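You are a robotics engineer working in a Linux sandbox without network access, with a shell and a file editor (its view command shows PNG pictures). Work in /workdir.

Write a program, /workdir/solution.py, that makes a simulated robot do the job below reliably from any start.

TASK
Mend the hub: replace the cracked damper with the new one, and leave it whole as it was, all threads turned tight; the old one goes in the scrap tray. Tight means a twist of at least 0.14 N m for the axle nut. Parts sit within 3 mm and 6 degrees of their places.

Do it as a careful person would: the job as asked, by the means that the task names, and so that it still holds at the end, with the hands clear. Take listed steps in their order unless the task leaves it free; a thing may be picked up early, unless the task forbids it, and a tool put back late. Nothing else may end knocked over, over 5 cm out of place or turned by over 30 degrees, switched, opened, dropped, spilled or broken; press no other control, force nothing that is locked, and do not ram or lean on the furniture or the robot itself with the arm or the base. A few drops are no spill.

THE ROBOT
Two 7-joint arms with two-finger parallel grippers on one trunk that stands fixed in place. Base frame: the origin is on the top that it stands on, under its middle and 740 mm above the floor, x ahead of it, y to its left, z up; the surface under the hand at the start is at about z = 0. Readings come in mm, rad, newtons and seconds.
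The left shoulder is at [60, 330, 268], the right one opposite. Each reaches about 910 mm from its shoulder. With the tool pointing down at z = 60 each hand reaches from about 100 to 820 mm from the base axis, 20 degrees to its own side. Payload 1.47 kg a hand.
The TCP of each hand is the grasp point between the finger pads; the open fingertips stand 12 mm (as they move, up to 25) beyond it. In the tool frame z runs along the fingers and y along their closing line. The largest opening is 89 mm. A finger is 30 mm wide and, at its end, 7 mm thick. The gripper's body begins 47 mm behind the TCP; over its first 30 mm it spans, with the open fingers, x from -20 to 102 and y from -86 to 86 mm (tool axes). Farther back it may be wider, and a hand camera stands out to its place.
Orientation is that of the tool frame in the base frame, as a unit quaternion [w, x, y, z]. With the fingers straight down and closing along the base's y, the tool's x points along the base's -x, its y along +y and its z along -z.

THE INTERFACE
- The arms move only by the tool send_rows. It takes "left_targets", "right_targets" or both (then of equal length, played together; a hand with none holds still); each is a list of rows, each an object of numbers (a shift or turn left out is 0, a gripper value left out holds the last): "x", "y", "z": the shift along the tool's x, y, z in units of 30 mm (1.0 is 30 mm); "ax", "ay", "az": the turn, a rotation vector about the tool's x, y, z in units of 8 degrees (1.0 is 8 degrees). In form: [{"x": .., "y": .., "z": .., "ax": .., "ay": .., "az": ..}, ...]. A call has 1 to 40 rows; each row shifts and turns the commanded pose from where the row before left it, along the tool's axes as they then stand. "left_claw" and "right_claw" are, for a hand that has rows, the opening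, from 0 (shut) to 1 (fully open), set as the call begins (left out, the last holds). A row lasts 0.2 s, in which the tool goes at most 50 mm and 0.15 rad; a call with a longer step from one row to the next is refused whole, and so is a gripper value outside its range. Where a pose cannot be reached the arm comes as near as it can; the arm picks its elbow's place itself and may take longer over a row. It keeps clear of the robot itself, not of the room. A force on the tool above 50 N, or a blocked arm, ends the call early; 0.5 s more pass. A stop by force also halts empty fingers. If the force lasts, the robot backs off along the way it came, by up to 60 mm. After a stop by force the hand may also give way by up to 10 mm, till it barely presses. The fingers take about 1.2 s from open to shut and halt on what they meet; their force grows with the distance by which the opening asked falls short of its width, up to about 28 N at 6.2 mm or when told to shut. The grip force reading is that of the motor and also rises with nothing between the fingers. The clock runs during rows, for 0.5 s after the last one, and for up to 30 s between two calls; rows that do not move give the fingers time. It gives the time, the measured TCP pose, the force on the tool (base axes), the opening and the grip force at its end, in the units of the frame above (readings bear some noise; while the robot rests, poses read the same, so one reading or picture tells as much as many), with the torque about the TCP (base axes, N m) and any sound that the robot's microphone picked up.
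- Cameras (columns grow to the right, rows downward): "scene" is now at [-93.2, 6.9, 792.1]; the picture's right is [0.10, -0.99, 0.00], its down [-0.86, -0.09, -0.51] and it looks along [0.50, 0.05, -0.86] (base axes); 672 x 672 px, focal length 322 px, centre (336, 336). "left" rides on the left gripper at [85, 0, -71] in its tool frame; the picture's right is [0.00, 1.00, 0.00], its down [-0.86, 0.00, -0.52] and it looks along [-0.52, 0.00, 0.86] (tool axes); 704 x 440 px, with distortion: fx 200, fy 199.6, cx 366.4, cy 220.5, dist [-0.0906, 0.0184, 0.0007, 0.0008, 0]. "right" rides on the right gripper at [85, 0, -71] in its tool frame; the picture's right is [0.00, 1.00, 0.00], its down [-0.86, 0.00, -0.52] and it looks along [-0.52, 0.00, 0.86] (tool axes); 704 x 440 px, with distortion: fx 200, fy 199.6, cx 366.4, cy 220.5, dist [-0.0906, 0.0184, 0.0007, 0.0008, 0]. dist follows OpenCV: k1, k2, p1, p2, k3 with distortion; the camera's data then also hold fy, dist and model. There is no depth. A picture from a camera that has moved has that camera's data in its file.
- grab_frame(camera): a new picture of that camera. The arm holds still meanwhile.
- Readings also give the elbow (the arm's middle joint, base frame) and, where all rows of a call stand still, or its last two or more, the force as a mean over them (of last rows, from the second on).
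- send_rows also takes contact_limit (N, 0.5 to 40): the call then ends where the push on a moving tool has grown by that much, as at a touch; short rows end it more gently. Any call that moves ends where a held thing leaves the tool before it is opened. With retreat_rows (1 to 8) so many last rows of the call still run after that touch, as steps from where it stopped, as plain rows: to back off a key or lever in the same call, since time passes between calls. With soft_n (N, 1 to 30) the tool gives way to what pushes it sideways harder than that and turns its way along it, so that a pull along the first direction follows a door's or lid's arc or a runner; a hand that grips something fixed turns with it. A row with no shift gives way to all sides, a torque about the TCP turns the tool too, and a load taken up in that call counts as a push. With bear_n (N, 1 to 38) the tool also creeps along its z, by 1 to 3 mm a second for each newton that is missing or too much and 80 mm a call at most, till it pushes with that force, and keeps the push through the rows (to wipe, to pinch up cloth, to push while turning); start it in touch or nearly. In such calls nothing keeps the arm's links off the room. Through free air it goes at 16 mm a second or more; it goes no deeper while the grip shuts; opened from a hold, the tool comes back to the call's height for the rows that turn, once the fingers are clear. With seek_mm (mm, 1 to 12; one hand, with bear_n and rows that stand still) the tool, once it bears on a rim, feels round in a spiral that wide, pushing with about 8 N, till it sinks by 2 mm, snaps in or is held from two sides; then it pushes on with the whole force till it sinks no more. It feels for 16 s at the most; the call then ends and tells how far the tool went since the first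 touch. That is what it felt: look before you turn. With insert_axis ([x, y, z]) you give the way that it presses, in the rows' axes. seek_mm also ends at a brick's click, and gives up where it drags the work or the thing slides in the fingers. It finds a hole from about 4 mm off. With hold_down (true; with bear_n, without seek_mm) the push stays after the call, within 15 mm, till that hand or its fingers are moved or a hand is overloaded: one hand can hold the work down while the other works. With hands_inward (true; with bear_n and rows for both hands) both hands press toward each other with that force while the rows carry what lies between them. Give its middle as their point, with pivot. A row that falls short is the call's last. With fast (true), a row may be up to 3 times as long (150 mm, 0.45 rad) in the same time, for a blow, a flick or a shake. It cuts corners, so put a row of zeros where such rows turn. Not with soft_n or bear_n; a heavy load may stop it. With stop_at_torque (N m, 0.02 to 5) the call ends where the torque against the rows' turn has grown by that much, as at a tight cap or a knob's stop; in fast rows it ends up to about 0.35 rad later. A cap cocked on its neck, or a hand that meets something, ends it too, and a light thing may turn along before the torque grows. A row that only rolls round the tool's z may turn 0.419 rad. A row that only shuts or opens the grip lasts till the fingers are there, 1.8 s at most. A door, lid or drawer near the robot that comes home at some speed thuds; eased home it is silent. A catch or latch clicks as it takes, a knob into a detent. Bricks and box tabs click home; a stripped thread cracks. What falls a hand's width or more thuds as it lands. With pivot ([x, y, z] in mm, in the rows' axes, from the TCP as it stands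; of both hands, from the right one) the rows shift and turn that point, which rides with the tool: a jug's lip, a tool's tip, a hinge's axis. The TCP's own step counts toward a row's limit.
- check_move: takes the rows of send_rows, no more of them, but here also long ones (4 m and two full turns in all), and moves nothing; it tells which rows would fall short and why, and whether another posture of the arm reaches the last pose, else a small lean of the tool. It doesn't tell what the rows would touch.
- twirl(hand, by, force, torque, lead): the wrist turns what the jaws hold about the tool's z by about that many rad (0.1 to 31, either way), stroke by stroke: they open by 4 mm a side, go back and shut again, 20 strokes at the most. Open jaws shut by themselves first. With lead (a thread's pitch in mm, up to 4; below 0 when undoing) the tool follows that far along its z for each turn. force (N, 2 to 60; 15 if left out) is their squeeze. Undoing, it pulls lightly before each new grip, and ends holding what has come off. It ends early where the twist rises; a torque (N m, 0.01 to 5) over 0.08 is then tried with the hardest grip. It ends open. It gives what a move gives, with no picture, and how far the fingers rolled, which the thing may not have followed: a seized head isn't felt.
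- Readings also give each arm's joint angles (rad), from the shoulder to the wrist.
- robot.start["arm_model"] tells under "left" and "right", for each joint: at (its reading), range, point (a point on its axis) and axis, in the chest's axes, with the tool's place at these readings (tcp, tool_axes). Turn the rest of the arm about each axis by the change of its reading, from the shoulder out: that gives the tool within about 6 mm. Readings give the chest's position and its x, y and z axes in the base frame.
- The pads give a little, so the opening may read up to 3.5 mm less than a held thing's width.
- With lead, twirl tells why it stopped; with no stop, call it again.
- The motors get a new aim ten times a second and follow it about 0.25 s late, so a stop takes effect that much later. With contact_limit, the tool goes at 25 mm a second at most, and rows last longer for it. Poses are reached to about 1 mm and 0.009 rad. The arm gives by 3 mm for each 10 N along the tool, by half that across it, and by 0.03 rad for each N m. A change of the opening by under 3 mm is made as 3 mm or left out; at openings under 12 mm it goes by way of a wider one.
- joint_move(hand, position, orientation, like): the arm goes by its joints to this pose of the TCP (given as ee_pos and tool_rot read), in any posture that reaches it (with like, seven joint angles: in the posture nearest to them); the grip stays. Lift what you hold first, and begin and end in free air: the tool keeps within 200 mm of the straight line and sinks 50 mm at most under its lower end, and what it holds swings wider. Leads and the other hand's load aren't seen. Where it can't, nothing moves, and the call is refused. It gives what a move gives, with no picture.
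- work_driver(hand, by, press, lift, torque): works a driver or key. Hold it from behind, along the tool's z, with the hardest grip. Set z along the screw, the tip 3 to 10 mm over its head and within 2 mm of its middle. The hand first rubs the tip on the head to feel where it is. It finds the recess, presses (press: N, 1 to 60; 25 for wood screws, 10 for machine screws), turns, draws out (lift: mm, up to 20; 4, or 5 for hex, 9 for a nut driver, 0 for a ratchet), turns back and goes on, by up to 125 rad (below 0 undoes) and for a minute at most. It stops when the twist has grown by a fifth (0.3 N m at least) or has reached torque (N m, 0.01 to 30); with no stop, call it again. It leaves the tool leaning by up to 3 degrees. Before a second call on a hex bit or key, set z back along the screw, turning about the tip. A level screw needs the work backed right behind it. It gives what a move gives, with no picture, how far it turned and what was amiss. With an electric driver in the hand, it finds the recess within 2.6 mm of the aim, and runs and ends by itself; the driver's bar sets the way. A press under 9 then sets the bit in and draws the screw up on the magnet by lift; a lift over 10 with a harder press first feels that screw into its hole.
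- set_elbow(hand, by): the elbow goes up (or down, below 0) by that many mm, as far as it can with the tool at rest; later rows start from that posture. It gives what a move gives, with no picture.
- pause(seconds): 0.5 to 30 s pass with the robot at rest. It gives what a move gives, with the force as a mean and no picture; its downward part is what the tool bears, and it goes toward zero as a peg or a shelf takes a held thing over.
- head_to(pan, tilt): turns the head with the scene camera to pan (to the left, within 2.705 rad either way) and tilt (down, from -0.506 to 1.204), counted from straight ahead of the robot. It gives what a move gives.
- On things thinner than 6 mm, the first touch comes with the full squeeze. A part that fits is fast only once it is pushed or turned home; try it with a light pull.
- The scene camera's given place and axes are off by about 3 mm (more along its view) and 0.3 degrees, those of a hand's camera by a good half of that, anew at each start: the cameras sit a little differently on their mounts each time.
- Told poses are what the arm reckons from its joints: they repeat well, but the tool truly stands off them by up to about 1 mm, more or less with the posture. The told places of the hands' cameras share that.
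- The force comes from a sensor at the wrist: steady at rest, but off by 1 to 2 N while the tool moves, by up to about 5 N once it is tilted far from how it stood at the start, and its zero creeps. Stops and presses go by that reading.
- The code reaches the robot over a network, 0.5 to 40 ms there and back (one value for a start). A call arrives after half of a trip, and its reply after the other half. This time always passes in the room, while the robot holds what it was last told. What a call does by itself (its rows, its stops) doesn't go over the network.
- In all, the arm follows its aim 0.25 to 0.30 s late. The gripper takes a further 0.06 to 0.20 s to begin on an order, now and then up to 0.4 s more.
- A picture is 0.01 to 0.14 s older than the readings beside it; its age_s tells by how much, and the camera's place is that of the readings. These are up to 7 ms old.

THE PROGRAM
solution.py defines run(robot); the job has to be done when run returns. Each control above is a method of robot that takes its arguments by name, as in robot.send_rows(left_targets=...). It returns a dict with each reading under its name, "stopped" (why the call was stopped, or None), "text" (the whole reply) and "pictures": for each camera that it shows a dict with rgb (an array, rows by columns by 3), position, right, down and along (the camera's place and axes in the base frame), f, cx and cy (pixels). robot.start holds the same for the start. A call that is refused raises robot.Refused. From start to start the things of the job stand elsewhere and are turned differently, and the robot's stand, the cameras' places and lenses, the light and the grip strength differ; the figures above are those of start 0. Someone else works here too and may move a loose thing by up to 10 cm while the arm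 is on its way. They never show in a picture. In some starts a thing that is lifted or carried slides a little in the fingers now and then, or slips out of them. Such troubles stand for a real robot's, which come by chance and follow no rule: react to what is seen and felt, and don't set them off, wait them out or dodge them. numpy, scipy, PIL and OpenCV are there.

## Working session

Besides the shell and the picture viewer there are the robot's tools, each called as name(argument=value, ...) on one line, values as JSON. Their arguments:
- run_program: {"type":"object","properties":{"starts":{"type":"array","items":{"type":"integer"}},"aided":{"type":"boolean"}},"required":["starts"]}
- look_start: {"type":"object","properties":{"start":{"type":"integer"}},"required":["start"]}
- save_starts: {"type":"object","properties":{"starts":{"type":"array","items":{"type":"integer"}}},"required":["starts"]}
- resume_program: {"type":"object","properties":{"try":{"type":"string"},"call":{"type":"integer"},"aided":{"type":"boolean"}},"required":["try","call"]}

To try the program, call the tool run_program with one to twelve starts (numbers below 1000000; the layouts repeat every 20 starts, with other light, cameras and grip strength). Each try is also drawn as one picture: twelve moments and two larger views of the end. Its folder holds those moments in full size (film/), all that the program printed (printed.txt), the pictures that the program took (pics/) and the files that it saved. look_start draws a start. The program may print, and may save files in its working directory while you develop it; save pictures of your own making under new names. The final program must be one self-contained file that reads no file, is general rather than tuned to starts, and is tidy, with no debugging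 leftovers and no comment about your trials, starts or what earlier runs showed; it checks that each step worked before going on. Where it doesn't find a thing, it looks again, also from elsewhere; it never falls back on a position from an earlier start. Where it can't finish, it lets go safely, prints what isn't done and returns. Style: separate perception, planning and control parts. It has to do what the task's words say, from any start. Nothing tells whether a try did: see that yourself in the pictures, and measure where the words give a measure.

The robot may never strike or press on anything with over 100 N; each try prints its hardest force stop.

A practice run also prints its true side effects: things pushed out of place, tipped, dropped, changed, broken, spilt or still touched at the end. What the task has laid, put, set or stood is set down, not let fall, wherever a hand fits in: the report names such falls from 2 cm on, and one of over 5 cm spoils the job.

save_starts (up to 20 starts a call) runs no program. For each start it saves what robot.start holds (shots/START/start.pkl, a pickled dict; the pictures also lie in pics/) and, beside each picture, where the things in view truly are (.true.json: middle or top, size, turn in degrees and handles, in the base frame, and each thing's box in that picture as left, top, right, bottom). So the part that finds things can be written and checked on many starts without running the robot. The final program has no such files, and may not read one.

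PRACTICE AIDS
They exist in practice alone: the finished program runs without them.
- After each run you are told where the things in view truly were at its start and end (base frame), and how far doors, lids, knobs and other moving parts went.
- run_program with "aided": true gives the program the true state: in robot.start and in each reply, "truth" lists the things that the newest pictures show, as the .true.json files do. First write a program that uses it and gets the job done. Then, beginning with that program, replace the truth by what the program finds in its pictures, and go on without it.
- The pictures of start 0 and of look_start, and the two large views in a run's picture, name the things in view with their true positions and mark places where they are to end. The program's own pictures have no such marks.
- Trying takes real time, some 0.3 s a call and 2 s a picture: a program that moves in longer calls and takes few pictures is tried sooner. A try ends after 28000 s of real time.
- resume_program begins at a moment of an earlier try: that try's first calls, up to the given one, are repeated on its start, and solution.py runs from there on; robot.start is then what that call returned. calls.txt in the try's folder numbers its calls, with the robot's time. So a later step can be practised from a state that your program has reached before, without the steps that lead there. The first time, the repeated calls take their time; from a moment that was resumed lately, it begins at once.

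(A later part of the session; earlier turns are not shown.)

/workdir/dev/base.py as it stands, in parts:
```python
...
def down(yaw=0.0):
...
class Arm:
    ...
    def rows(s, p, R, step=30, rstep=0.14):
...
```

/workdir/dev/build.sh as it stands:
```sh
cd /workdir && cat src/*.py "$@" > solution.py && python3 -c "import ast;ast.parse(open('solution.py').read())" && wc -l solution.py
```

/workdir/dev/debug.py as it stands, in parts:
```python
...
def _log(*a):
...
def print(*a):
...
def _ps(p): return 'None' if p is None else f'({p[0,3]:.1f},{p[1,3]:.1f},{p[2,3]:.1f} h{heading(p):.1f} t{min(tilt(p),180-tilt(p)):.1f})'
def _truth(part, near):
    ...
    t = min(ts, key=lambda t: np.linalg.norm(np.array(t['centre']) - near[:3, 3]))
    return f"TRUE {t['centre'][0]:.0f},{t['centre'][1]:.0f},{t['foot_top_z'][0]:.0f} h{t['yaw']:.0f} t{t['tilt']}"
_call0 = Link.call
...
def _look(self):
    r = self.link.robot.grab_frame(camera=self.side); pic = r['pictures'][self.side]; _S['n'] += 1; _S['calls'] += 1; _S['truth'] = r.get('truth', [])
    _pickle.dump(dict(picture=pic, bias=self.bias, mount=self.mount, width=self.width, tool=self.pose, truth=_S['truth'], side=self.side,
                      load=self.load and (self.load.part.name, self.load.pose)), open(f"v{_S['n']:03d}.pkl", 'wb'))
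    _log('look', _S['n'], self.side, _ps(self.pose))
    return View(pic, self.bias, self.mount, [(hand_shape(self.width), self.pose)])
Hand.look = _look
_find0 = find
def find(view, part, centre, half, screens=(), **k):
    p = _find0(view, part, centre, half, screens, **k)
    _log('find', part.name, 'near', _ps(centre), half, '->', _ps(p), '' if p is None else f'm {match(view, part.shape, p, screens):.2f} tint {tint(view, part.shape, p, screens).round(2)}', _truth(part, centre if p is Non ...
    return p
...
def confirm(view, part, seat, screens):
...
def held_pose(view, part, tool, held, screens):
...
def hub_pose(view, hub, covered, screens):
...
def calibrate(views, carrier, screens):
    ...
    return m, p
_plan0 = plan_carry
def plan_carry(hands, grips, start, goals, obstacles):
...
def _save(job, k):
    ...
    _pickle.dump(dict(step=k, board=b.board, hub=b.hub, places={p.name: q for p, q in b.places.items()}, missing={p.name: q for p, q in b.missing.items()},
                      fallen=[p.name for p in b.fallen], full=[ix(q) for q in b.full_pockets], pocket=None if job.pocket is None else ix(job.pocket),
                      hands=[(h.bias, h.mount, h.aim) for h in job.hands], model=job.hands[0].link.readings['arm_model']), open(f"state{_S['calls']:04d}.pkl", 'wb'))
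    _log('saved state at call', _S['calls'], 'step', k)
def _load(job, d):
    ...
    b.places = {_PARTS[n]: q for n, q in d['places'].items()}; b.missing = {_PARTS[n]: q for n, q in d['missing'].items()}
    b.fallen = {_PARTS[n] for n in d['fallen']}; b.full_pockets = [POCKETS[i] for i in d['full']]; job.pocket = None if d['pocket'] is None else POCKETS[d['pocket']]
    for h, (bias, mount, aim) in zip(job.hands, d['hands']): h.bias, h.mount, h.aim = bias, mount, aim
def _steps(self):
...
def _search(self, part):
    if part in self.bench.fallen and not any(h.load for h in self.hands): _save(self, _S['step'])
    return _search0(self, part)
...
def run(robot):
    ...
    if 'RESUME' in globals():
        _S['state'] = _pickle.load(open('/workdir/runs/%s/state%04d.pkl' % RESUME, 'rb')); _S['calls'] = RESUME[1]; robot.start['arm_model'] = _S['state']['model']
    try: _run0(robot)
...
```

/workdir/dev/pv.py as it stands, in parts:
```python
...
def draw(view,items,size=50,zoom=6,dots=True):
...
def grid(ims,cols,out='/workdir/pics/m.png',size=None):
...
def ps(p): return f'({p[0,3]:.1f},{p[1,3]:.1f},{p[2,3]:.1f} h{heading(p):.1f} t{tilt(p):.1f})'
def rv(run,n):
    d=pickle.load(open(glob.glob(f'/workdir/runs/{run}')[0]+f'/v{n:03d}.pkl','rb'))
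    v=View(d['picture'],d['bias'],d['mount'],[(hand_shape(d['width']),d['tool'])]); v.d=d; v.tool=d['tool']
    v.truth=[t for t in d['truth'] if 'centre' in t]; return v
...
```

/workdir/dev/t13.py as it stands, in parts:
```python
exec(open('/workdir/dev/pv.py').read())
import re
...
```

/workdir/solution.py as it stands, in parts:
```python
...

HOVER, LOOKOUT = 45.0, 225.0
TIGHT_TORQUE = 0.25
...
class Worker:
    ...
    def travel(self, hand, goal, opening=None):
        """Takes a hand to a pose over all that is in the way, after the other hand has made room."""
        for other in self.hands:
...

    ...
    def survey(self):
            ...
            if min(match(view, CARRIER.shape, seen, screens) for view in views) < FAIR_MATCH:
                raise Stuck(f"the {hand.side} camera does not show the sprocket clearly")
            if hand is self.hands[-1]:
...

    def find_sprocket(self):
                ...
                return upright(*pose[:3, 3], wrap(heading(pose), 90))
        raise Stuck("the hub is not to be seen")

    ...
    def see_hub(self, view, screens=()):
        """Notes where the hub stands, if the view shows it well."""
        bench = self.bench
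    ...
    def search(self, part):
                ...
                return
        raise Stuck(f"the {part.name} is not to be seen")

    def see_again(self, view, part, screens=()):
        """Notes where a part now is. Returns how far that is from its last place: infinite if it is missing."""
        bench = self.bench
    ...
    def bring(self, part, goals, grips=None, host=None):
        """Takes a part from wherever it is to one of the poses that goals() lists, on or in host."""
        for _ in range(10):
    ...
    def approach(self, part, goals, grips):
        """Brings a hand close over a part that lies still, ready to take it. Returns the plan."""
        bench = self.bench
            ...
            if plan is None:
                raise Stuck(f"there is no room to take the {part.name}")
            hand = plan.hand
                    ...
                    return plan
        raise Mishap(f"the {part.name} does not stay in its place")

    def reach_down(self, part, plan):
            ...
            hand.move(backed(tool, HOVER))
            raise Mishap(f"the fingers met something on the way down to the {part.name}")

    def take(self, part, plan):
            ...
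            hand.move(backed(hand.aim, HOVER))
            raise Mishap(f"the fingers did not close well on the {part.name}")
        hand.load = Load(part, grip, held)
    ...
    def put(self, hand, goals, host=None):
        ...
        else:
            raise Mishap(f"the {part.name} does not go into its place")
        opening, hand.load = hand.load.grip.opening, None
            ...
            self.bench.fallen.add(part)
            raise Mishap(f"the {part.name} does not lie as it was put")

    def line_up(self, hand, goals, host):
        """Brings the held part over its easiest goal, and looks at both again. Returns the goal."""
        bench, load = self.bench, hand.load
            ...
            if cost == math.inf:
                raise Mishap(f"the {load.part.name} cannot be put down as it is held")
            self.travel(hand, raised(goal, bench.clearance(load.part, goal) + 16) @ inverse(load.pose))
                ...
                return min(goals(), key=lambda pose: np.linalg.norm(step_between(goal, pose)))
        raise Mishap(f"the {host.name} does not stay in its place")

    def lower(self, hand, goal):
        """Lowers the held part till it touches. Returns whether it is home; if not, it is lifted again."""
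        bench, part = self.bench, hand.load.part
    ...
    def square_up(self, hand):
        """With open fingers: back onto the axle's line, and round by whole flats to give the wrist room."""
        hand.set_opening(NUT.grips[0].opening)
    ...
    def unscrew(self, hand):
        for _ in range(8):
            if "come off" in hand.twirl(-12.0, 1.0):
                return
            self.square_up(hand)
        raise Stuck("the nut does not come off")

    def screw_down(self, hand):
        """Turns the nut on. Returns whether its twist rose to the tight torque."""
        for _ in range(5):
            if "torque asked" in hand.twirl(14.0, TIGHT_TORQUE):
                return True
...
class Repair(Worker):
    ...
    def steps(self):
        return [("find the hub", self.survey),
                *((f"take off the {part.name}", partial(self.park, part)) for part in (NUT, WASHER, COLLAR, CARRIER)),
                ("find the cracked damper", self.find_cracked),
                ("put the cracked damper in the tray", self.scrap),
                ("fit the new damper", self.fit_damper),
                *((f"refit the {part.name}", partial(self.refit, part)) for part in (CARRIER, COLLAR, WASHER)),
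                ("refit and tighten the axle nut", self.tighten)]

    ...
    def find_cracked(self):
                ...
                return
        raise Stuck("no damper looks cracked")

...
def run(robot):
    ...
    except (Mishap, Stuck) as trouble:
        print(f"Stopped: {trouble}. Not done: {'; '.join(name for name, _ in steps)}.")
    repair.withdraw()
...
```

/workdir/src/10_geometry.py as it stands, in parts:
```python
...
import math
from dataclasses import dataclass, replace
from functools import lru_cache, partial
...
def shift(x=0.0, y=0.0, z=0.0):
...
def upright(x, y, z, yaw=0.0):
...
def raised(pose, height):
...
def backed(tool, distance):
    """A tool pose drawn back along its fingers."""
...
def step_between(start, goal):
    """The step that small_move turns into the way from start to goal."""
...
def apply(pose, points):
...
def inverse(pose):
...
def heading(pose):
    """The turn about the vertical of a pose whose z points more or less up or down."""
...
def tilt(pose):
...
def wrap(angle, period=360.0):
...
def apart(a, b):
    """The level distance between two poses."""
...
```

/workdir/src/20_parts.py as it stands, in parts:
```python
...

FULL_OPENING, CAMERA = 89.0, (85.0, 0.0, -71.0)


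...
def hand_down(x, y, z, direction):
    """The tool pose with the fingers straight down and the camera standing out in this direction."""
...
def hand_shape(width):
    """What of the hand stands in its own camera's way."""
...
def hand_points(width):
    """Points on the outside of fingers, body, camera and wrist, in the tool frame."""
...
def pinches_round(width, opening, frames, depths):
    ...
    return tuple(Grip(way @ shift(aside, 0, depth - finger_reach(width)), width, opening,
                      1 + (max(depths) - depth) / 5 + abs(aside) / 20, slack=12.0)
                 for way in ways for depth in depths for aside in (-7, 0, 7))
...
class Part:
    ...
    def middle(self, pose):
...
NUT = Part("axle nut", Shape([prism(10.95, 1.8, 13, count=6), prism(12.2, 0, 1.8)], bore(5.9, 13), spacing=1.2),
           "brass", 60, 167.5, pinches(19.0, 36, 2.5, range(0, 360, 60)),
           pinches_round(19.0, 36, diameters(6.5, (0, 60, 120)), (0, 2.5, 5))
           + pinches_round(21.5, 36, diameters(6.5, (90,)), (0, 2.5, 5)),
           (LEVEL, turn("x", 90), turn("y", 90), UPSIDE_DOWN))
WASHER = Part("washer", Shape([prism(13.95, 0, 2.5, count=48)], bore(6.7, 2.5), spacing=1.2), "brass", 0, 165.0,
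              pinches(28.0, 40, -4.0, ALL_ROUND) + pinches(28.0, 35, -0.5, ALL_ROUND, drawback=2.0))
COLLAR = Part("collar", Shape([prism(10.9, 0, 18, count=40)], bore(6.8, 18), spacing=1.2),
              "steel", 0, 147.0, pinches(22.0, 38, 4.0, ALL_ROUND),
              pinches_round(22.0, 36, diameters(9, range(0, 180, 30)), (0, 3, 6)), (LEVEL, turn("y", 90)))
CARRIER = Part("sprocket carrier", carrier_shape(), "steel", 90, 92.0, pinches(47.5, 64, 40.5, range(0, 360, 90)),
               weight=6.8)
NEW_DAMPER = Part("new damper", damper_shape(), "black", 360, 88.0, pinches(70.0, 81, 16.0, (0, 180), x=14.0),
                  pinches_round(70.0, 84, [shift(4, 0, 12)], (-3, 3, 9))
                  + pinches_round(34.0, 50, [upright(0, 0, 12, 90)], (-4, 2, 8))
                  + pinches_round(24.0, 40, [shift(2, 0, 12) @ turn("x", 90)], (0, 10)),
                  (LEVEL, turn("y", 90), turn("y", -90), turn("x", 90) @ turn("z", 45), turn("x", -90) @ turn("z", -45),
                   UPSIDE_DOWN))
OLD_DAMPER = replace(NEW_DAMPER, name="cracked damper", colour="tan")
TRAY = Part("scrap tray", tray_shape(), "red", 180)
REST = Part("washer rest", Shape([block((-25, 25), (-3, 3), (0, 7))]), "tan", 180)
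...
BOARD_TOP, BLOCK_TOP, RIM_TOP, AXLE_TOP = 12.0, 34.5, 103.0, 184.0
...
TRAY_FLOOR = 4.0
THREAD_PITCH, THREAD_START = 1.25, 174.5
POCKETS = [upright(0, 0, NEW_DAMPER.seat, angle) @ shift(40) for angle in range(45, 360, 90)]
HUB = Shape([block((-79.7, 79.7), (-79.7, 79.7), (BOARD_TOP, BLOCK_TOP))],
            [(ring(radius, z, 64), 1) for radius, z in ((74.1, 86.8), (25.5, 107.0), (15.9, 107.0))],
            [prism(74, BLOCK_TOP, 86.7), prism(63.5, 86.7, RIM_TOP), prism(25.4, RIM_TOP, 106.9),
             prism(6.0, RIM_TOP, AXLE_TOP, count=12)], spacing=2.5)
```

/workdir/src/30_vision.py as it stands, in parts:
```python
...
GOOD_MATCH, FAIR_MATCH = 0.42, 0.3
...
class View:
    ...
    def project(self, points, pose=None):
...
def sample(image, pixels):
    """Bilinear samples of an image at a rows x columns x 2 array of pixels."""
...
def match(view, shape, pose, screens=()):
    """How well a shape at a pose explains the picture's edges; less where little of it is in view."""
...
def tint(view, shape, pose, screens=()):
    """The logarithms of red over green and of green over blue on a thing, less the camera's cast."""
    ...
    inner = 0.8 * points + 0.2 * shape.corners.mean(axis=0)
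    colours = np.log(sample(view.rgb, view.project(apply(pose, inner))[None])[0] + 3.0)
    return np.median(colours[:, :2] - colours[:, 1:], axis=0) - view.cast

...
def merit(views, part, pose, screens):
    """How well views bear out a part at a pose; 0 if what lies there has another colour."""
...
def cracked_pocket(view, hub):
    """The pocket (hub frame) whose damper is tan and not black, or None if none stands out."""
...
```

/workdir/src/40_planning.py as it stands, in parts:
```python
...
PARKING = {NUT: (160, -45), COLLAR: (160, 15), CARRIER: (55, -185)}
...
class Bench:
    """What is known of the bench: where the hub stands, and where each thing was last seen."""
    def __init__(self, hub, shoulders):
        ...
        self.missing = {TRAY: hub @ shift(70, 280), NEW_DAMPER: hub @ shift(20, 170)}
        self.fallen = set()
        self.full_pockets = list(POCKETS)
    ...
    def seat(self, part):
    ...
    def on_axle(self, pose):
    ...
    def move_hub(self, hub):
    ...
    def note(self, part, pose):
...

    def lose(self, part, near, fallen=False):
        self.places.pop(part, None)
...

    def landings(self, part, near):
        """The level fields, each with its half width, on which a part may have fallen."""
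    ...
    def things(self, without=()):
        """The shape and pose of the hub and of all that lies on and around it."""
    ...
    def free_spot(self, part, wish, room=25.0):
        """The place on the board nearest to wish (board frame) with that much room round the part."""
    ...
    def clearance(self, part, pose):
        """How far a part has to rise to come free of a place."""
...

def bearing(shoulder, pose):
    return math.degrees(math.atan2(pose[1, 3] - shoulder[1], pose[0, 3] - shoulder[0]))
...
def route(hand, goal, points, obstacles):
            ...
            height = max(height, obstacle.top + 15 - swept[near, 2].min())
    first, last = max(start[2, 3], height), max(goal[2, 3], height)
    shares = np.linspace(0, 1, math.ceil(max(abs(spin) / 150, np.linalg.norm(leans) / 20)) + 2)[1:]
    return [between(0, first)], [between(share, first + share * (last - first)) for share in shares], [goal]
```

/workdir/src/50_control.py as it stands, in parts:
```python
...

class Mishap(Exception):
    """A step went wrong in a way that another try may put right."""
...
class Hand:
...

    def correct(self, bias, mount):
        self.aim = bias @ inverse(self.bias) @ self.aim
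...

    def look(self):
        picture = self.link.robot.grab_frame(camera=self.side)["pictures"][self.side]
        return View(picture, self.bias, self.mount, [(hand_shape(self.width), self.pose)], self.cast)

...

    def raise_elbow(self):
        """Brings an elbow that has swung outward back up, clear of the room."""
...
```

```bash
cd /workdir && cat > src/60_job.py <<'E'


HOVER, LOOKOUT = 45.0, 225.0
TIGHT_TORQUE = 0.25
NUDGES = [upright(x, y, 0, angle) for x, y, angle
          in ((0, 0, 0), (0.8, 0, 0), (-0.8, 0, 1.5), (0, 0, -1.5), (0, 1, 3), (0, -1, -3))]


class Worker:
    """Finds parts, takes them and puts them down. Each skill checks its result, and raises Mishap where it failed."""

    def __init__(self, robot):
        link = Link(robot)
        self.hands = [Hand(link, side) for side in ("right", "left")]
        self.bench = None

    def attempt(self, action, tries=7):
        """Runs an action till it goes well. After a mishap the hands are emptied and the hub is looked at again."""
        for count in range(tries):
            try:
                if count and self.bench:
                    self.set_down()
                    self.see_hub(self.look_down(self.bench.hub, back=85))
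                return action()
            except Mishap as mishap:
                print(f"Mishap: {mishap}.")
                if isinstance(mishap, Slip):
                    self.bench.lose(mishap.part, mishap.pose)
        raise Stuck("too many mishaps")

    # ---- moving about

    def travel(self, hand, goal, opening=None):
        """Takes a hand to a pose over all that is in the way, after the other hand has made room."""
        for other in self.hands:
            if other is not hand and apart(other.pose, other.rest_pose) > 30 and apart(goal, hand.rest_pose) > 30:
                self.travel(other, other.rest_pose)
        hand.raise_elbow()
        points = np.vstack([hand_points(width) for width in (hand.width, opening or hand.width)])
        if hand.load:
            points, opening = np.vstack([points, apply(hand.load.pose, hand.load.part.shape.corners[::3])]), None
        obstacles = self.bench.obstacles() if self.bench else []
        hand.move(*route(hand, goal, points, obstacles), pace=32.0 if hand.load else 45.0, opening=opening)

    def withdraw(self):
        self.set_down()
        for hand in self.hands:
            self.travel(hand, hand.rest_pose)

    # ---- looking

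    def survey(self):
        """Finds the hub, and learns from views all round it how each camera sits on its hand and tints what it sees."""
        carrier = self.find_sprocket()
        shoulders = [hand.shoulder for hand in self.hands]
        self.bench = Bench(raised(carrier, -carrier[2, 3]), shoulders)
        for hand in reversed(self.hands):
            views, facing = [], bearing(hand.shoulder, carrier)
            for turned, back, height in ((0, 0, 300), (110, 0, 215), (0, 85, 215), (-110, 0, 215), (0, 0, 215)):
                self.travel(hand, hand_down(*carrier[:2, 3], height, facing + turned) @ shift(-back), FULL_OPENING)
                views.append(hand.look())
            screens = self.bench.things([CARRIER])
            mount, seen = calibrate(views, carrier, screens)
            if min(match(view, CARRIER.shape, seen, screens) for view in views) < FAIR_MATCH:
                raise Mishap(f"the {hand.side} camera does not show the sprocket clearly")
            if hand is self.hands[-1]:
                carrier = upright(*seen[:2, 3], CARRIER.seat, heading(seen))
                self.bench = Bench(raised(carrier, -CARRIER.seat), shoulders)
            hand.correct(shift(*(carrier - seen)[:3, 3]), mount,
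                         np.median([tint(view, CARRIER.shape, seen, screens) + view.cast for view in views], axis=0))

    def find_sprocket(self):
        right, left = self.hands
        for hand, y in ((right, None), (left, None), (right, -130), (right, -330), (left, 100), (left, 300)):
            if y is not None:
                self.travel(hand, hand_down(300, y, 340, bearing(hand.shoulder, shift(300, y))))
            pose = find(hand.look(), CARRIER, shift(330, hand.pose[1, 3] / 2, CARRIER.seat), 330)
            if pose is not None:
                return upright(*pose[:3, 3], wrap(heading(pose), 90))
        raise Stuck("the hub is not to be seen")

    def look_down(self, target, back=40.0):
        """A view of a place from high above it. A hand with a load keeps the field to itself."""
        loaded = [hand for hand in self.hands if hand.load]
        hand, tool = viewpoint(loaded or self.hands, target, LOOKOUT + 40 * len(loaded), back, self.bench.obstacles())
        self.travel(hand, tool, FULL_OPENING)
        return hand.look()

    def see_hub(self, view, screens=()):
        """Notes where the hub stands, if the view shows it well."""
        bench = self.bench
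        hub = hub_pose(view, bench.hub, bench.covered, [*bench.things([HUB, CARRIER] if bench.covered else [HUB]), *screens])
        if hub is not None:
            bench.move_hub(hub)

    def search(self, part):
        """Looks for a missing part from above, first where it was and then all over the board."""
        bench, near, inspected = self.bench, self.bench.missing[part], []
        spots = [bench.board @ shift(x, y) for x in (-30, 170) for y in (-310, -110, 110, 310)]
        for spot in [near, *sorted(spots, key=lambda spot: apart(spot, near))]:
            view = self.look_down(spot)
            if part in bench.disturbed:
                pose = self.follow_up(part, suspects(view, part, bench.landings(part, spot), bench.things()), inspected)
            else:
                pose = find(view, part, shift(*spot[:2, 3], BOARD_TOP), 220, bench.things(), count=10)
            if pose is not None:
                return bench.note(part, pose)
        if part in bench.disturbed or not part.grips:
            raise Stuck(f"the {part.name} is not to be seen")
        bench.disturbed.add(part)
        self.search(part)

    def follow_up(self, part, leads, inspected):
        """Looks closely at each suspect from three sides, and at no place more than twice. Returns a pose or None."""
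        while leads:
            suspect = leads[0]
            leads = [other for other in leads if apart(other, suspect) > 20]
            if sum(apart(other, suspect) < 20 for other in inspected) < 2:
                inspected.append(suspect)
                hand, tools = close_viewpoints(self.hands, self.bench, part, suspect)
                views = []
                for tool in tools:
                    self.travel(hand, tool, FULL_OPENING)
                    views.append(hand.look())
                pose = locate(views, part, suspect, self.bench.things()) if len(views) > 1 else None
                if pose is not None:
                    return pose
        return None

    def see_again(self, view, part, screens=()):
        """Notes where a part now is. Returns how far that is from its last place: infinite if it is missing."""
        bench = self.bench
        seated = bench.seated(bench.places[part])
        if seated:
            self.see_hub(view, screens)
        expected, screens = bench.places[part], [*bench.things([part]), *screens]
        pose = confirm(view, part, expected, screens) if seated else find(view, part, expected, 30, screens, count=4)
        if pose is None:
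            bench.lose(part, expected)
            return math.inf
        bench.note(part, pose)
        return gap_between(part, expected, pose)

    # ---- taking

    def bring(self, part, goals, host=None):
        """Takes a part from wherever it is to one of the poses that goals() lists, on or in host."""
        for _ in range(6):
            plan = self.approach(part, goals)
            self.take(part, plan)
            if plan.goals is goals:
                return self.put(plan.hand, goals, host)
            self.put(plan.hand, plan.goals)
        raise Stuck(f"the {part.name} cannot be set upright")

    def approach(self, part, goals):
        """Brings a hand close over a part that lies still, ready to take it. Returns the plan."""
        bench = self.bench
        for _ in range(8):
            if part in bench.missing:
                self.search(part)
            plan = (plan_carry(self.hands, part.grips, bench.places[part], goals, bench.obstacles([part]))
                    or plan_relay(self.hands, bench, part))
            if plan is None:
                bench.disturb(part)
                raise Mishap(f"there is no room to take the {part.name}")
            hand = plan.hand
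            self.travel(hand, backed(bench.places[part] @ plan.grip.tool, HOVER), plan.grip.opening)
            if self.see_again(hand.look(), part) < 8:
                hand.move(backed(bench.places[part] @ plan.grip.tool, HOVER - 8))
                if self.see_again(hand.look(), part) < 1.5:
                    return plan
        raise Mishap(f"the {part.name} does not stay in its place")

    def reach_down(self, part, plan):
        """Brings the open fingers round the part. From here on it counts as disturbed, till it is seen at rest again."""
        hand, tool = plan.hand, self.bench.places[part] @ plan.grip.tool
        self.bench.disturb(part)
        hand.move(tool, pace=5, contact_limit=6)
        if np.linalg.norm(step_between(tool, hand.pose)[:3]) > 2.5:
            hand.move(backed(tool, HOVER))
            raise Mishap(f"the fingers met something on the way down to the {part.name}")

    def take(self, part, plan):
        hand, grip, start = plan.hand, plan.grip, self.bench.places[part]
        self.reach_down(part, plan)
        if part is NUT and self.bench.on_axle(start):
            self.unscrew(hand)
            held = inverse(grip.tool)
        else:
            hand.set_opening(0)
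            held = inverse(hand.pose) @ start
            held[1, 3] = inverse(grip.tool)[1, 3]
        if not -4 < hand.width - grip.width < 6:
            hand.let_go(grip.opening)
            raise Mishap(f"the fingers did not close well on the {part.name}")
        hand.load = Load(part, grip, held)
        hand.move(raised(hand.aim, self.bench.clearance(part, start) + 12), pace=8)

    # ---- putting

    def put(self, hand, goals, host=None):
        """Sets the held part down at one of the poses that goals() lists. Unless it may have toppled, looks that it is there."""
        bench, part, grip = self.bench, hand.load.part, hand.load.grip
        for nudge in NUDGES:
            goal = self.line_up(hand, goals, host)
            if self.lower(hand, goal @ nudge):
                break
        else:
            raise Mishap(f"the {part.name} does not go into its place")
        bench.lose(part, goal)
        hand.let_go(grip.opening)
        if not grip.slack:
            bench.note(part, goal)
            if self.see_again(hand.look(), part) > 10:
                bench.disturb(part)
                raise Mishap(f"the {part.name} does not lie as it was put")
            bench.disturbed.discard(part)

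    def set_down(self):
        """Lays what the hands hold on a free place, just as it hangs."""
        for hand in self.hands:
            if hand.load:
                load = hand.load
                load.grip, hanging = replace(load.grip, slack=SLACK), hand.pose @ load.pose
                self.put(hand, spare_places(self.bench, load.part, shift(*-hanging[:3, 3]) @ hanging))

    def line_up(self, hand, goals, host):
        """Brings the held part over its easiest goal, and looks at both again. Returns the goal."""
        bench, load = self.bench, hand.load
        for _ in range(5):
            if host in bench.missing:
                self.search(host)
            cost, goal = easiest_goal(hand, load.grip, hand.pose, load.pose, goals(), bench.obstacles())
            if cost == math.inf:
                raise Mishap(f"the {load.part.name} cannot be put down as it is held")
            self.travel(hand, raised(goal, bench.clearance(load.part, goal) + 16 + load.grip.slack) @ inverse(load.pose))
            if load.grip.slack:
                return goal
            view = hand.look()
            held = held_pose(view, load.part, hand.pose, load.pose, bench.things())
            load.pose = load.pose if held is None else held
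            screens = [(load.part.shape, hand.pose @ load.pose)]
            if bench.seated(goal):
                self.see_hub(view, screens)
            if host is None or self.see_again(view, host, screens) < 5:
                return min(goals(), key=lambda pose: np.linalg.norm(step_between(goal, pose)))
        raise Mishap(f"the {host.name} does not stay in its place")

    def lower(self, hand, goal):
        """Lowers the held part till it touches. Returns whether it is home; if not, it is lifted again."""
        bench, load = self.bench, hand.load
        tool = goal @ inverse(load.pose)
        clear = raised(tool, bench.clearance(load.part, goal) + 6 + load.grip.slack)
        hand.move(clear)
        hand.move(raised(tool, -8), pace=3, contact_limit=load.part.weight + 4)
        for _ in range(3):
            if bench.on_axle(goal) and hand.pose[2, 3] > tool[2, 3] + 2:
                hand.seek()
        if hand.pose[2, 3] < tool[2, 3] + (4 if bench.seated(goal) else 10 + load.grip.slack):
            return True
        hand.move(raised(hand.aim, clear[2, 3] + 10 - hand.aim[2, 3]), pace=8)
        return False

    # ---- the nut

    def square_up(self, hand):
        """With open fingers: back onto the axle's line, and round by whole flats to give the wrist room."""
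        hand.set_opening(NUT.grips[0].opening)
        hand.move([hand_down(*self.bench.hub[:2, 3], hand.pose[2, 3], heading(hand.pose) - share * 60 * round(hand.twist / 60))
                   for share in (0.5, 1.0)])

    def unscrew(self, hand):
        for _ in range(8):
            if "come off" in hand.twirl(-12.0, 1.0):
                return
            self.square_up(hand)
        hand.let_go(NUT.grips[0].opening)
        raise Mishap("the nut does not come off")

    def screw_down(self, hand):
        """Turns the nut on. Returns whether its twist rose to the tight torque."""
        for _ in range(5):
            if "torque asked" in hand.twirl(14.0, TIGHT_TORQUE):
                return True
            self.square_up(hand)
        return False


class Repair(Worker):
    """The steps of the job. Each may be begun again after a mishap."""

    def __init__(self, robot):
        super().__init__(robot)
        self.pocket = None

    def steps(self):
        return [("find the hub", self.survey),
                *((f"take off the {part.name}", partial(self.park, part)) for part in (NUT, WASHER, COLLAR, CARRIER)),
                ("find the cracked damper", self.find_cracked),
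                ("put the cracked damper in the tray", self.scrap),
                ("fit the new damper", self.fit_damper),
                *((f"refit the {part.name}", partial(self.refit, part)) for part in (CARRIER, COLLAR, WASHER)),
                ("refit and tighten the axle nut", self.tighten),
                ("check that the cracked damper is still in the tray", self.check_tray)]

    def park(self, part):
        bench = self.bench
        if part is WASHER:
            self.bring(part, lambda: all_round(raised(bench.places[REST], REST.height)), host=REST)
        else:
            self.bring(part, lambda: all_round(bench.free_spot(part, PARKING[part]), 360 if part is CARRIER else 30))

    def find_cracked(self):
        bench = self.bench
        for back in (85, 40, 120):
            view = self.look_down(bench.hub, back)
            self.see_hub(view)
            self.pocket = cracked_pocket(view, bench.hub)
            if self.pocket is not None:
                bench.full_pockets = [pocket for pocket in POCKETS if pocket is not self.pocket]
                return bench.note(OLD_DAMPER, bench.hub @ self.pocket)
        raise Stuck("no damper looks cracked")

    def scrap(self):
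        bench = self.bench
        for part in (NEW_DAMPER, TRAY):
            if part in bench.missing:
                self.search(part)
        self.bring(OLD_DAMPER, lambda: [bench.places[TRAY] @ upright(0, 0, TRAY_FLOOR, angle) for angle in (90, 270)], host=TRAY)

    def fit_damper(self):
        self.bring(NEW_DAMPER, lambda: [self.bench.hub @ self.pocket])

    def refit(self, part):
        self.bring(part, lambda: all_round(self.bench.seat(part), 90 if part is CARRIER else 30))

    def tighten(self):
        bench = self.bench
        self.bring(NUT, lambda: all_round(raised(bench.hub, THREAD_START)))
        plan = self.approach(NUT, lambda: [bench.places[NUT]])
        hand = plan.hand
        self.reach_down(NUT, plan)
        tight = self.screw_down(hand) and hand.pose[2, 3] < (bench.seat(NUT) @ plan.grip.tool)[2, 3] + 3.5
        hand.let_go(plan.grip.opening)
        bench.note(NUT, bench.seat(NUT))
        if not tight or self.see_again(hand.look(), NUT) == math.inf:
            bench.disturb(NUT)
            raise Mishap("the nut has not come tight on its seat")

    def check_tray(self):
        bench = self.bench
        if OLD_DAMPER in bench.missing or self.see_again(self.look_down(bench.places[OLD_DAMPER]), OLD_DAMPER) > 10:
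            bench.disturb(OLD_DAMPER)
            bench.lose(TRAY, bench.last_seen(TRAY))
            self.scrap()


def run(robot):
    repair = Repair(robot)
    steps = [*repair.steps(), ("take the hands away", repair.withdraw)]
    try:
        while steps:
            repair.attempt(steps[0][1])
            steps.pop(0)
    except Stuck as trouble:
        print(f"Stopped: {trouble}. Not done: {'; '.join(name for name, _ in steps)}.")
        with suppress(Stuck):
            repair.attempt(repair.withdraw, tries=3)
E
python3 - <<'E'
def sub(f, a, b, n=1):
    s=open(f).read(); assert s.count(a)>=1, (f,a); assert n!=1 or s.count(a)==1,(f,a,s.count(a)); open(f,'w').write(s.replace(a,b))
def between(f, a, b, new):
    s=open(f).read(); i=s.index(a); j=s.index(b,i) if b else len(s); open(f,'w').write(s[:i]+new+s[j:])
import os; os.chdir('/workdir')
sub('src/10_geometry.py','from dataclasses','from contextlib import suppress\nfrom dataclasses')
l='src/40_planning.py'
between(l,'    def lose(self','    def landings','''    def last_seen(self, part):
        return self.places.get(part, self.missing.get(part))

    def lose(self, part, near):
        self.places.pop(part, None)
        self.missing[part] = near

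    def disturb(self, part):
        """Notes that a part may now lie in any way."""
        self.lose(part, self.last_seen(part))
        self.disturbed.add(part)

''')
sub(l,'self.fallen = set()','self.disturbed = set()')
sub(l,'''    first, last = max(start[2, 3], height), max(goal[2, 3], height)
''','''    last = max(goal[2, 3], height)
    first = max(start[2, 3], last)
''')
sub(l,'def bearing(','''def gap_between(part, first, second):
    """How far a part has moved or turned from one pose to the other, in mm."""
    turned = abs(wrap(step_between(first, second)[5], part.period)) if part.period else 0.0
    return max(float(np.linalg.norm(part.middle(first) - part.middle(second))), math.radians(turned) * min(part.radius, 30) / 2)


def bearing(''')
p='src/20_parts.py'
sub(p,'slack=12.0','slack=SLACK')
sub(p,'FULL_OPENING, CAMERA = 89.0, (85.0, 0.0, -71.0)','FULL_OPENING, CAMERA = 89.0, (85.0, 0.0, -71.0)\nSLACK = 12.0')
c='src/50_control.py'
between(c,'    def correct(','    def look(','''    def correct(self, bias, mount, cast):
        self.aim = bias @ inverse(self.bias) @ self.aim
        self.bias, self.mount, self.cast = bias, mount, cast

''')
sub(c,'    def raise_elbow','''    def let_go(self, opening):
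        """Opens the fingers and draws them back."""
        self.load = None
        self.set_opening(opening)
        self.move(backed(self.aim, HOVER), pace=15)

    def raise_elbow''')
sub(c,'class Mishap(','HOVER = 45.0\n\n\nclass Mishap(')
sub('src/60_job.py','HOVER, LOOKOUT = 45.0, 225.0','LOOKOUT = 225.0')
d='dev/debug.py'
sub(d,"[(hand_shape(self.width), self.pose)])","[(hand_shape(self.width), self.pose)], self.cast)")
sub(d,"mount=self.mount, width","mount=self.mount, cast=self.cast, width")
sub(d,"fallen=[p.name for p in b.fallen]","fallen=[p.name for p in b.disturbed]")
sub(d,"b.fallen = {","b.disturbed = {")
sub(d,"(h.bias, h.mount, h.aim) for h","(h.bias, h.mount, h.aim, h.cast) for h")
sub(d,"for h, (bias, mount, aim) in zip(job.hands, d['hands']): h.bias, h.mount, h.aim = bias, mount, aim","for h, x in zip(job.hands, d['hands']): h.bias, h.mount, h.aim, h.cast = x")
sub(d,"self.bench.fallen","self.bench.disturbed")
sub(d,"def find(view, part, centre, half, screens=(), **k):\n    p = _find0(view, part, centre, half, screens, **k)\n    _log(","def find(view, part, centre, half, screens=(), *a, **k):\n    p = _find0(view, part, centre, half, screens, *a, **k)\n    if not (_S.get('quiet') and p is None): _log(")
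sub(d,"_plan0 = plan_carry","""_sus0 = suspects
def suspects(view, part, fields, screens):
    _S['quiet'] = True; t = _time.process_time(); r = _sus0(view, part, fields, screens); _S['quiet'] = False
    _pickle.dump(dict(part=part.name, fields=fields, view=_S['n'], bench=_bench(_S['job'].bench)), open(f"sus{_S['n']:03d}.pkl", 'wb'))
    _log('suspects', part.name, len(r), [_ps(p) for p in r[:1]], _truth(part, fields[0][0]), f'{_time.process_time() - t:.0f}s'); return r
_loc0 = locate
def locate(views, part, suspect, screens):
    t = _time.process_time(); p = _loc0(views, part, suspect, screens)
    _pickle.dump(dict(part=part.name, suspect=suspect, views=list(range(_S['n'] - len(views) + 1, _S['n'] + 1)), bench=_bench(_S['job'].bench), result=p), open(f"loc{_S['n']:03d}.pkl", 'wb'))
    _log('locate', part.name, _ps(p), '' if p is None else f'mid {part.middle(p).round(1)} up {p[2, :3].round(2)} tilt {tilt(p):.0f} m {merit(views, part, p, screens):.2f}', _truth(part, suspect), f'{_time.process_time() - t:.0f}s'); return p
def _bench(b):
    return dict(hub=b.hub, places={p.name: q for p, q in b.places.items()}, full=[i for i, p in enumerate(POCKETS) if any(p is q for q in b.full_pockets)])
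_plan0 = plan_carry""")
sub(d,"""f"TRUE {t['centre'][0]:.0f},{t['centre'][1]:.0f},{t['foot_top_z'][0]:.0f} h""","""f"TRUE {t['centre'][0]:.0f},{t['centre'][1]:.0f},{t['foot_top_z'][0]:.0f}/{t['centre'][2]:.0f} h""")
sub('dev/pv.py',"[(hand_shape(d['width']),d['tool'])])","[(hand_shape(d['width']),d['tool'])],d.get('cast',(0.07,0.06)))")
E
sh dev/build.sh dev/debug.py && cat > dev/t20.py <<'E'
exec(open('/workdir/dev/pv.py').read())
v=rv('018_start12',56); hub=upright(234.6,-105.8,0,-0.1)
b=Bench(hub,[np.array([60,-330,268.]),np.array([60,330,268.])]); b.places.pop(NUT)
t=time.time(); s=suspects(v,NUT,b.landings(NUT,shift(395,-148,0)),b.things()); print([ (ps(p),round(merit([v],NUT,p,b.things()),2)) for p in s],time.time()-t)
v=rv('018_start12',57)
t=time.time(); s=suspects(v,NUT,b.landings(NUT,shift(395,-148,0)),b.things()); print([ (ps(p),round(merit([v],NUT,p,b.things()),2)) for p in s],time.time()-t)
vs=[rv('018_start12',n) for n in (57,58,59)]
t=time.time(); p=locate(vs,NUT,s[0],b.things()); print(ps(p),NUT.middle(p),p[2,:3],merit(vs,NUT,p,b.things()),time.time()-t, [t for t in vs[1].truth if 'nut' in t['name']])
grid([draw(v,[(NUT.shape,p)],25,8) for v in vs],3)
class H:
    def __init__(s,side,y): s.side=side; s.shoulder=np.array([60,y,268.])
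hands=[H('right',-330),H('left',330)]
t=time.time(); h,tools=close_viewpoints(hands,b,NUT,p); print(h.side,[(x[:3,3].round(),round(heading(x))) for x in tools],time.time()-t)
b.note(NUT,p); t=time.time(); pl=plan_relay(hands,b,NUT); print(pl and (pl.hand.side,ps(p@pl.grip.tool),pl.cost,pl.grip.width,ps(pl.goals()[0])),time.time()-t)
E
python3 dev/t20.py
```

```text
1553 solution.py
[('(541.9,-317.6,24.2 h3.9 t90.0)', 0.44)] 9.374774694442749
[('(330.4,-88.7,24.2 h111.8 t90.0)', 0.61), ('(336.1,-81.5,12.0 h7.2 t0.0)', 0.59)] 6.822225332260132
(329.6,-86.9,21.9 h110.4 t90.0) [335.71 -84.65  21.9 ] [ 0.  1. -0.] 0.6626932050902604 11.150632619857788 [{'name': 'axle nut', 'centre': [337.0, -84.0, 22.0], 'size': [22.0, 19.0, 13.0], 'yaw': -69.0, 'tilt': 90, 'foot_top_z': [12.0, 31.0]}]
right [(array([336., -85.,  80.]), 0), (array([336., -85., 160.]), 150), (array([336., -85., 160.]), -90)] 0.10098886489868164
('left', '(348.7,-79.8,38.0 h-159.6 t120.0)', 3.837945278520765, 21.5, '(374.6,-233.8,12.0 h-0.1 t0.0)') 3.8342297077178955
```

```bash
cd /workdir && python3 - <<'E'
def sub(f, a, b, n=1):
    s=open(f).read(); assert s.count(a)>=1, (f,a); assert n!=1 or s.count(a)==1,(f,a,s.count(a)); open(f,'w').write(s.replace(a,b))
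sub('src/30_vision.py','''    colours = np.log(sample(view.rgb, view.project(apply(pose, inner))[None])[0] + 3.0)
''','''    colours = sample(view.rgb, view.project(apply(pose, inner))[None])[0]
    glare = colours.max(axis=1) > 235
    colours = np.log(colours[~glare | glare.all()] + 3.0)
''')
E
cat > dev/drop.py <<'E'


# ---------------- practice only: let parts fall on purpose, to exercise the recovery
import random as _random
_take0, _send0 = Worker.take, Hand.send
_DROP = {'left': None, 'done': {}}
_CHANCE = globals().get('CHANCE', {'axle nut': .55, 'washer': .5, 'collar': .55, 'sprocket carrier': .35, 'new damper': .8, 'cracked damper': .6})
def _take(self, part, plan):
    if 'rng' not in _DROP: _DROP['rng'] = _random.Random(repr(self.hands[0].mount))
    rng, key = _DROP['rng'], (_S['step'], part.name)
    _DROP['left'] = rng.randint(3, 24) if key not in _DROP['done'] and rng.random() < _CHANCE[part.name] else None
    _DROP['done'][key] = True
    return _take0(self, part, plan)
Worker.take = _take
def _send(self, rows, opening=None, **options):
    if self.load and _DROP['left'] is not None:
        if options: _DROP['left'] = None
        elif _DROP['left'] < len(rows):
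            k, _DROP['left'] = _DROP['left'], None
            if k: _send0(self, rows[:k])
            load, self.load = self.load, None
            _log('FORCED DROP', load.part.name, _ps(self.pose @ load.pose))
            _send0(self, rows[k:k + 2], load.grip.opening); self.aim = self.pose
            raise Slip(load.part, self.pose @ load.pose)
        else: _DROP['left'] -= len(rows)
    return _send0(self, rows, opening, **options)
Hand.send = _send
E
sh dev/build.sh dev/debug.py dev/drop.py
```

```text
1582 solution.py
```

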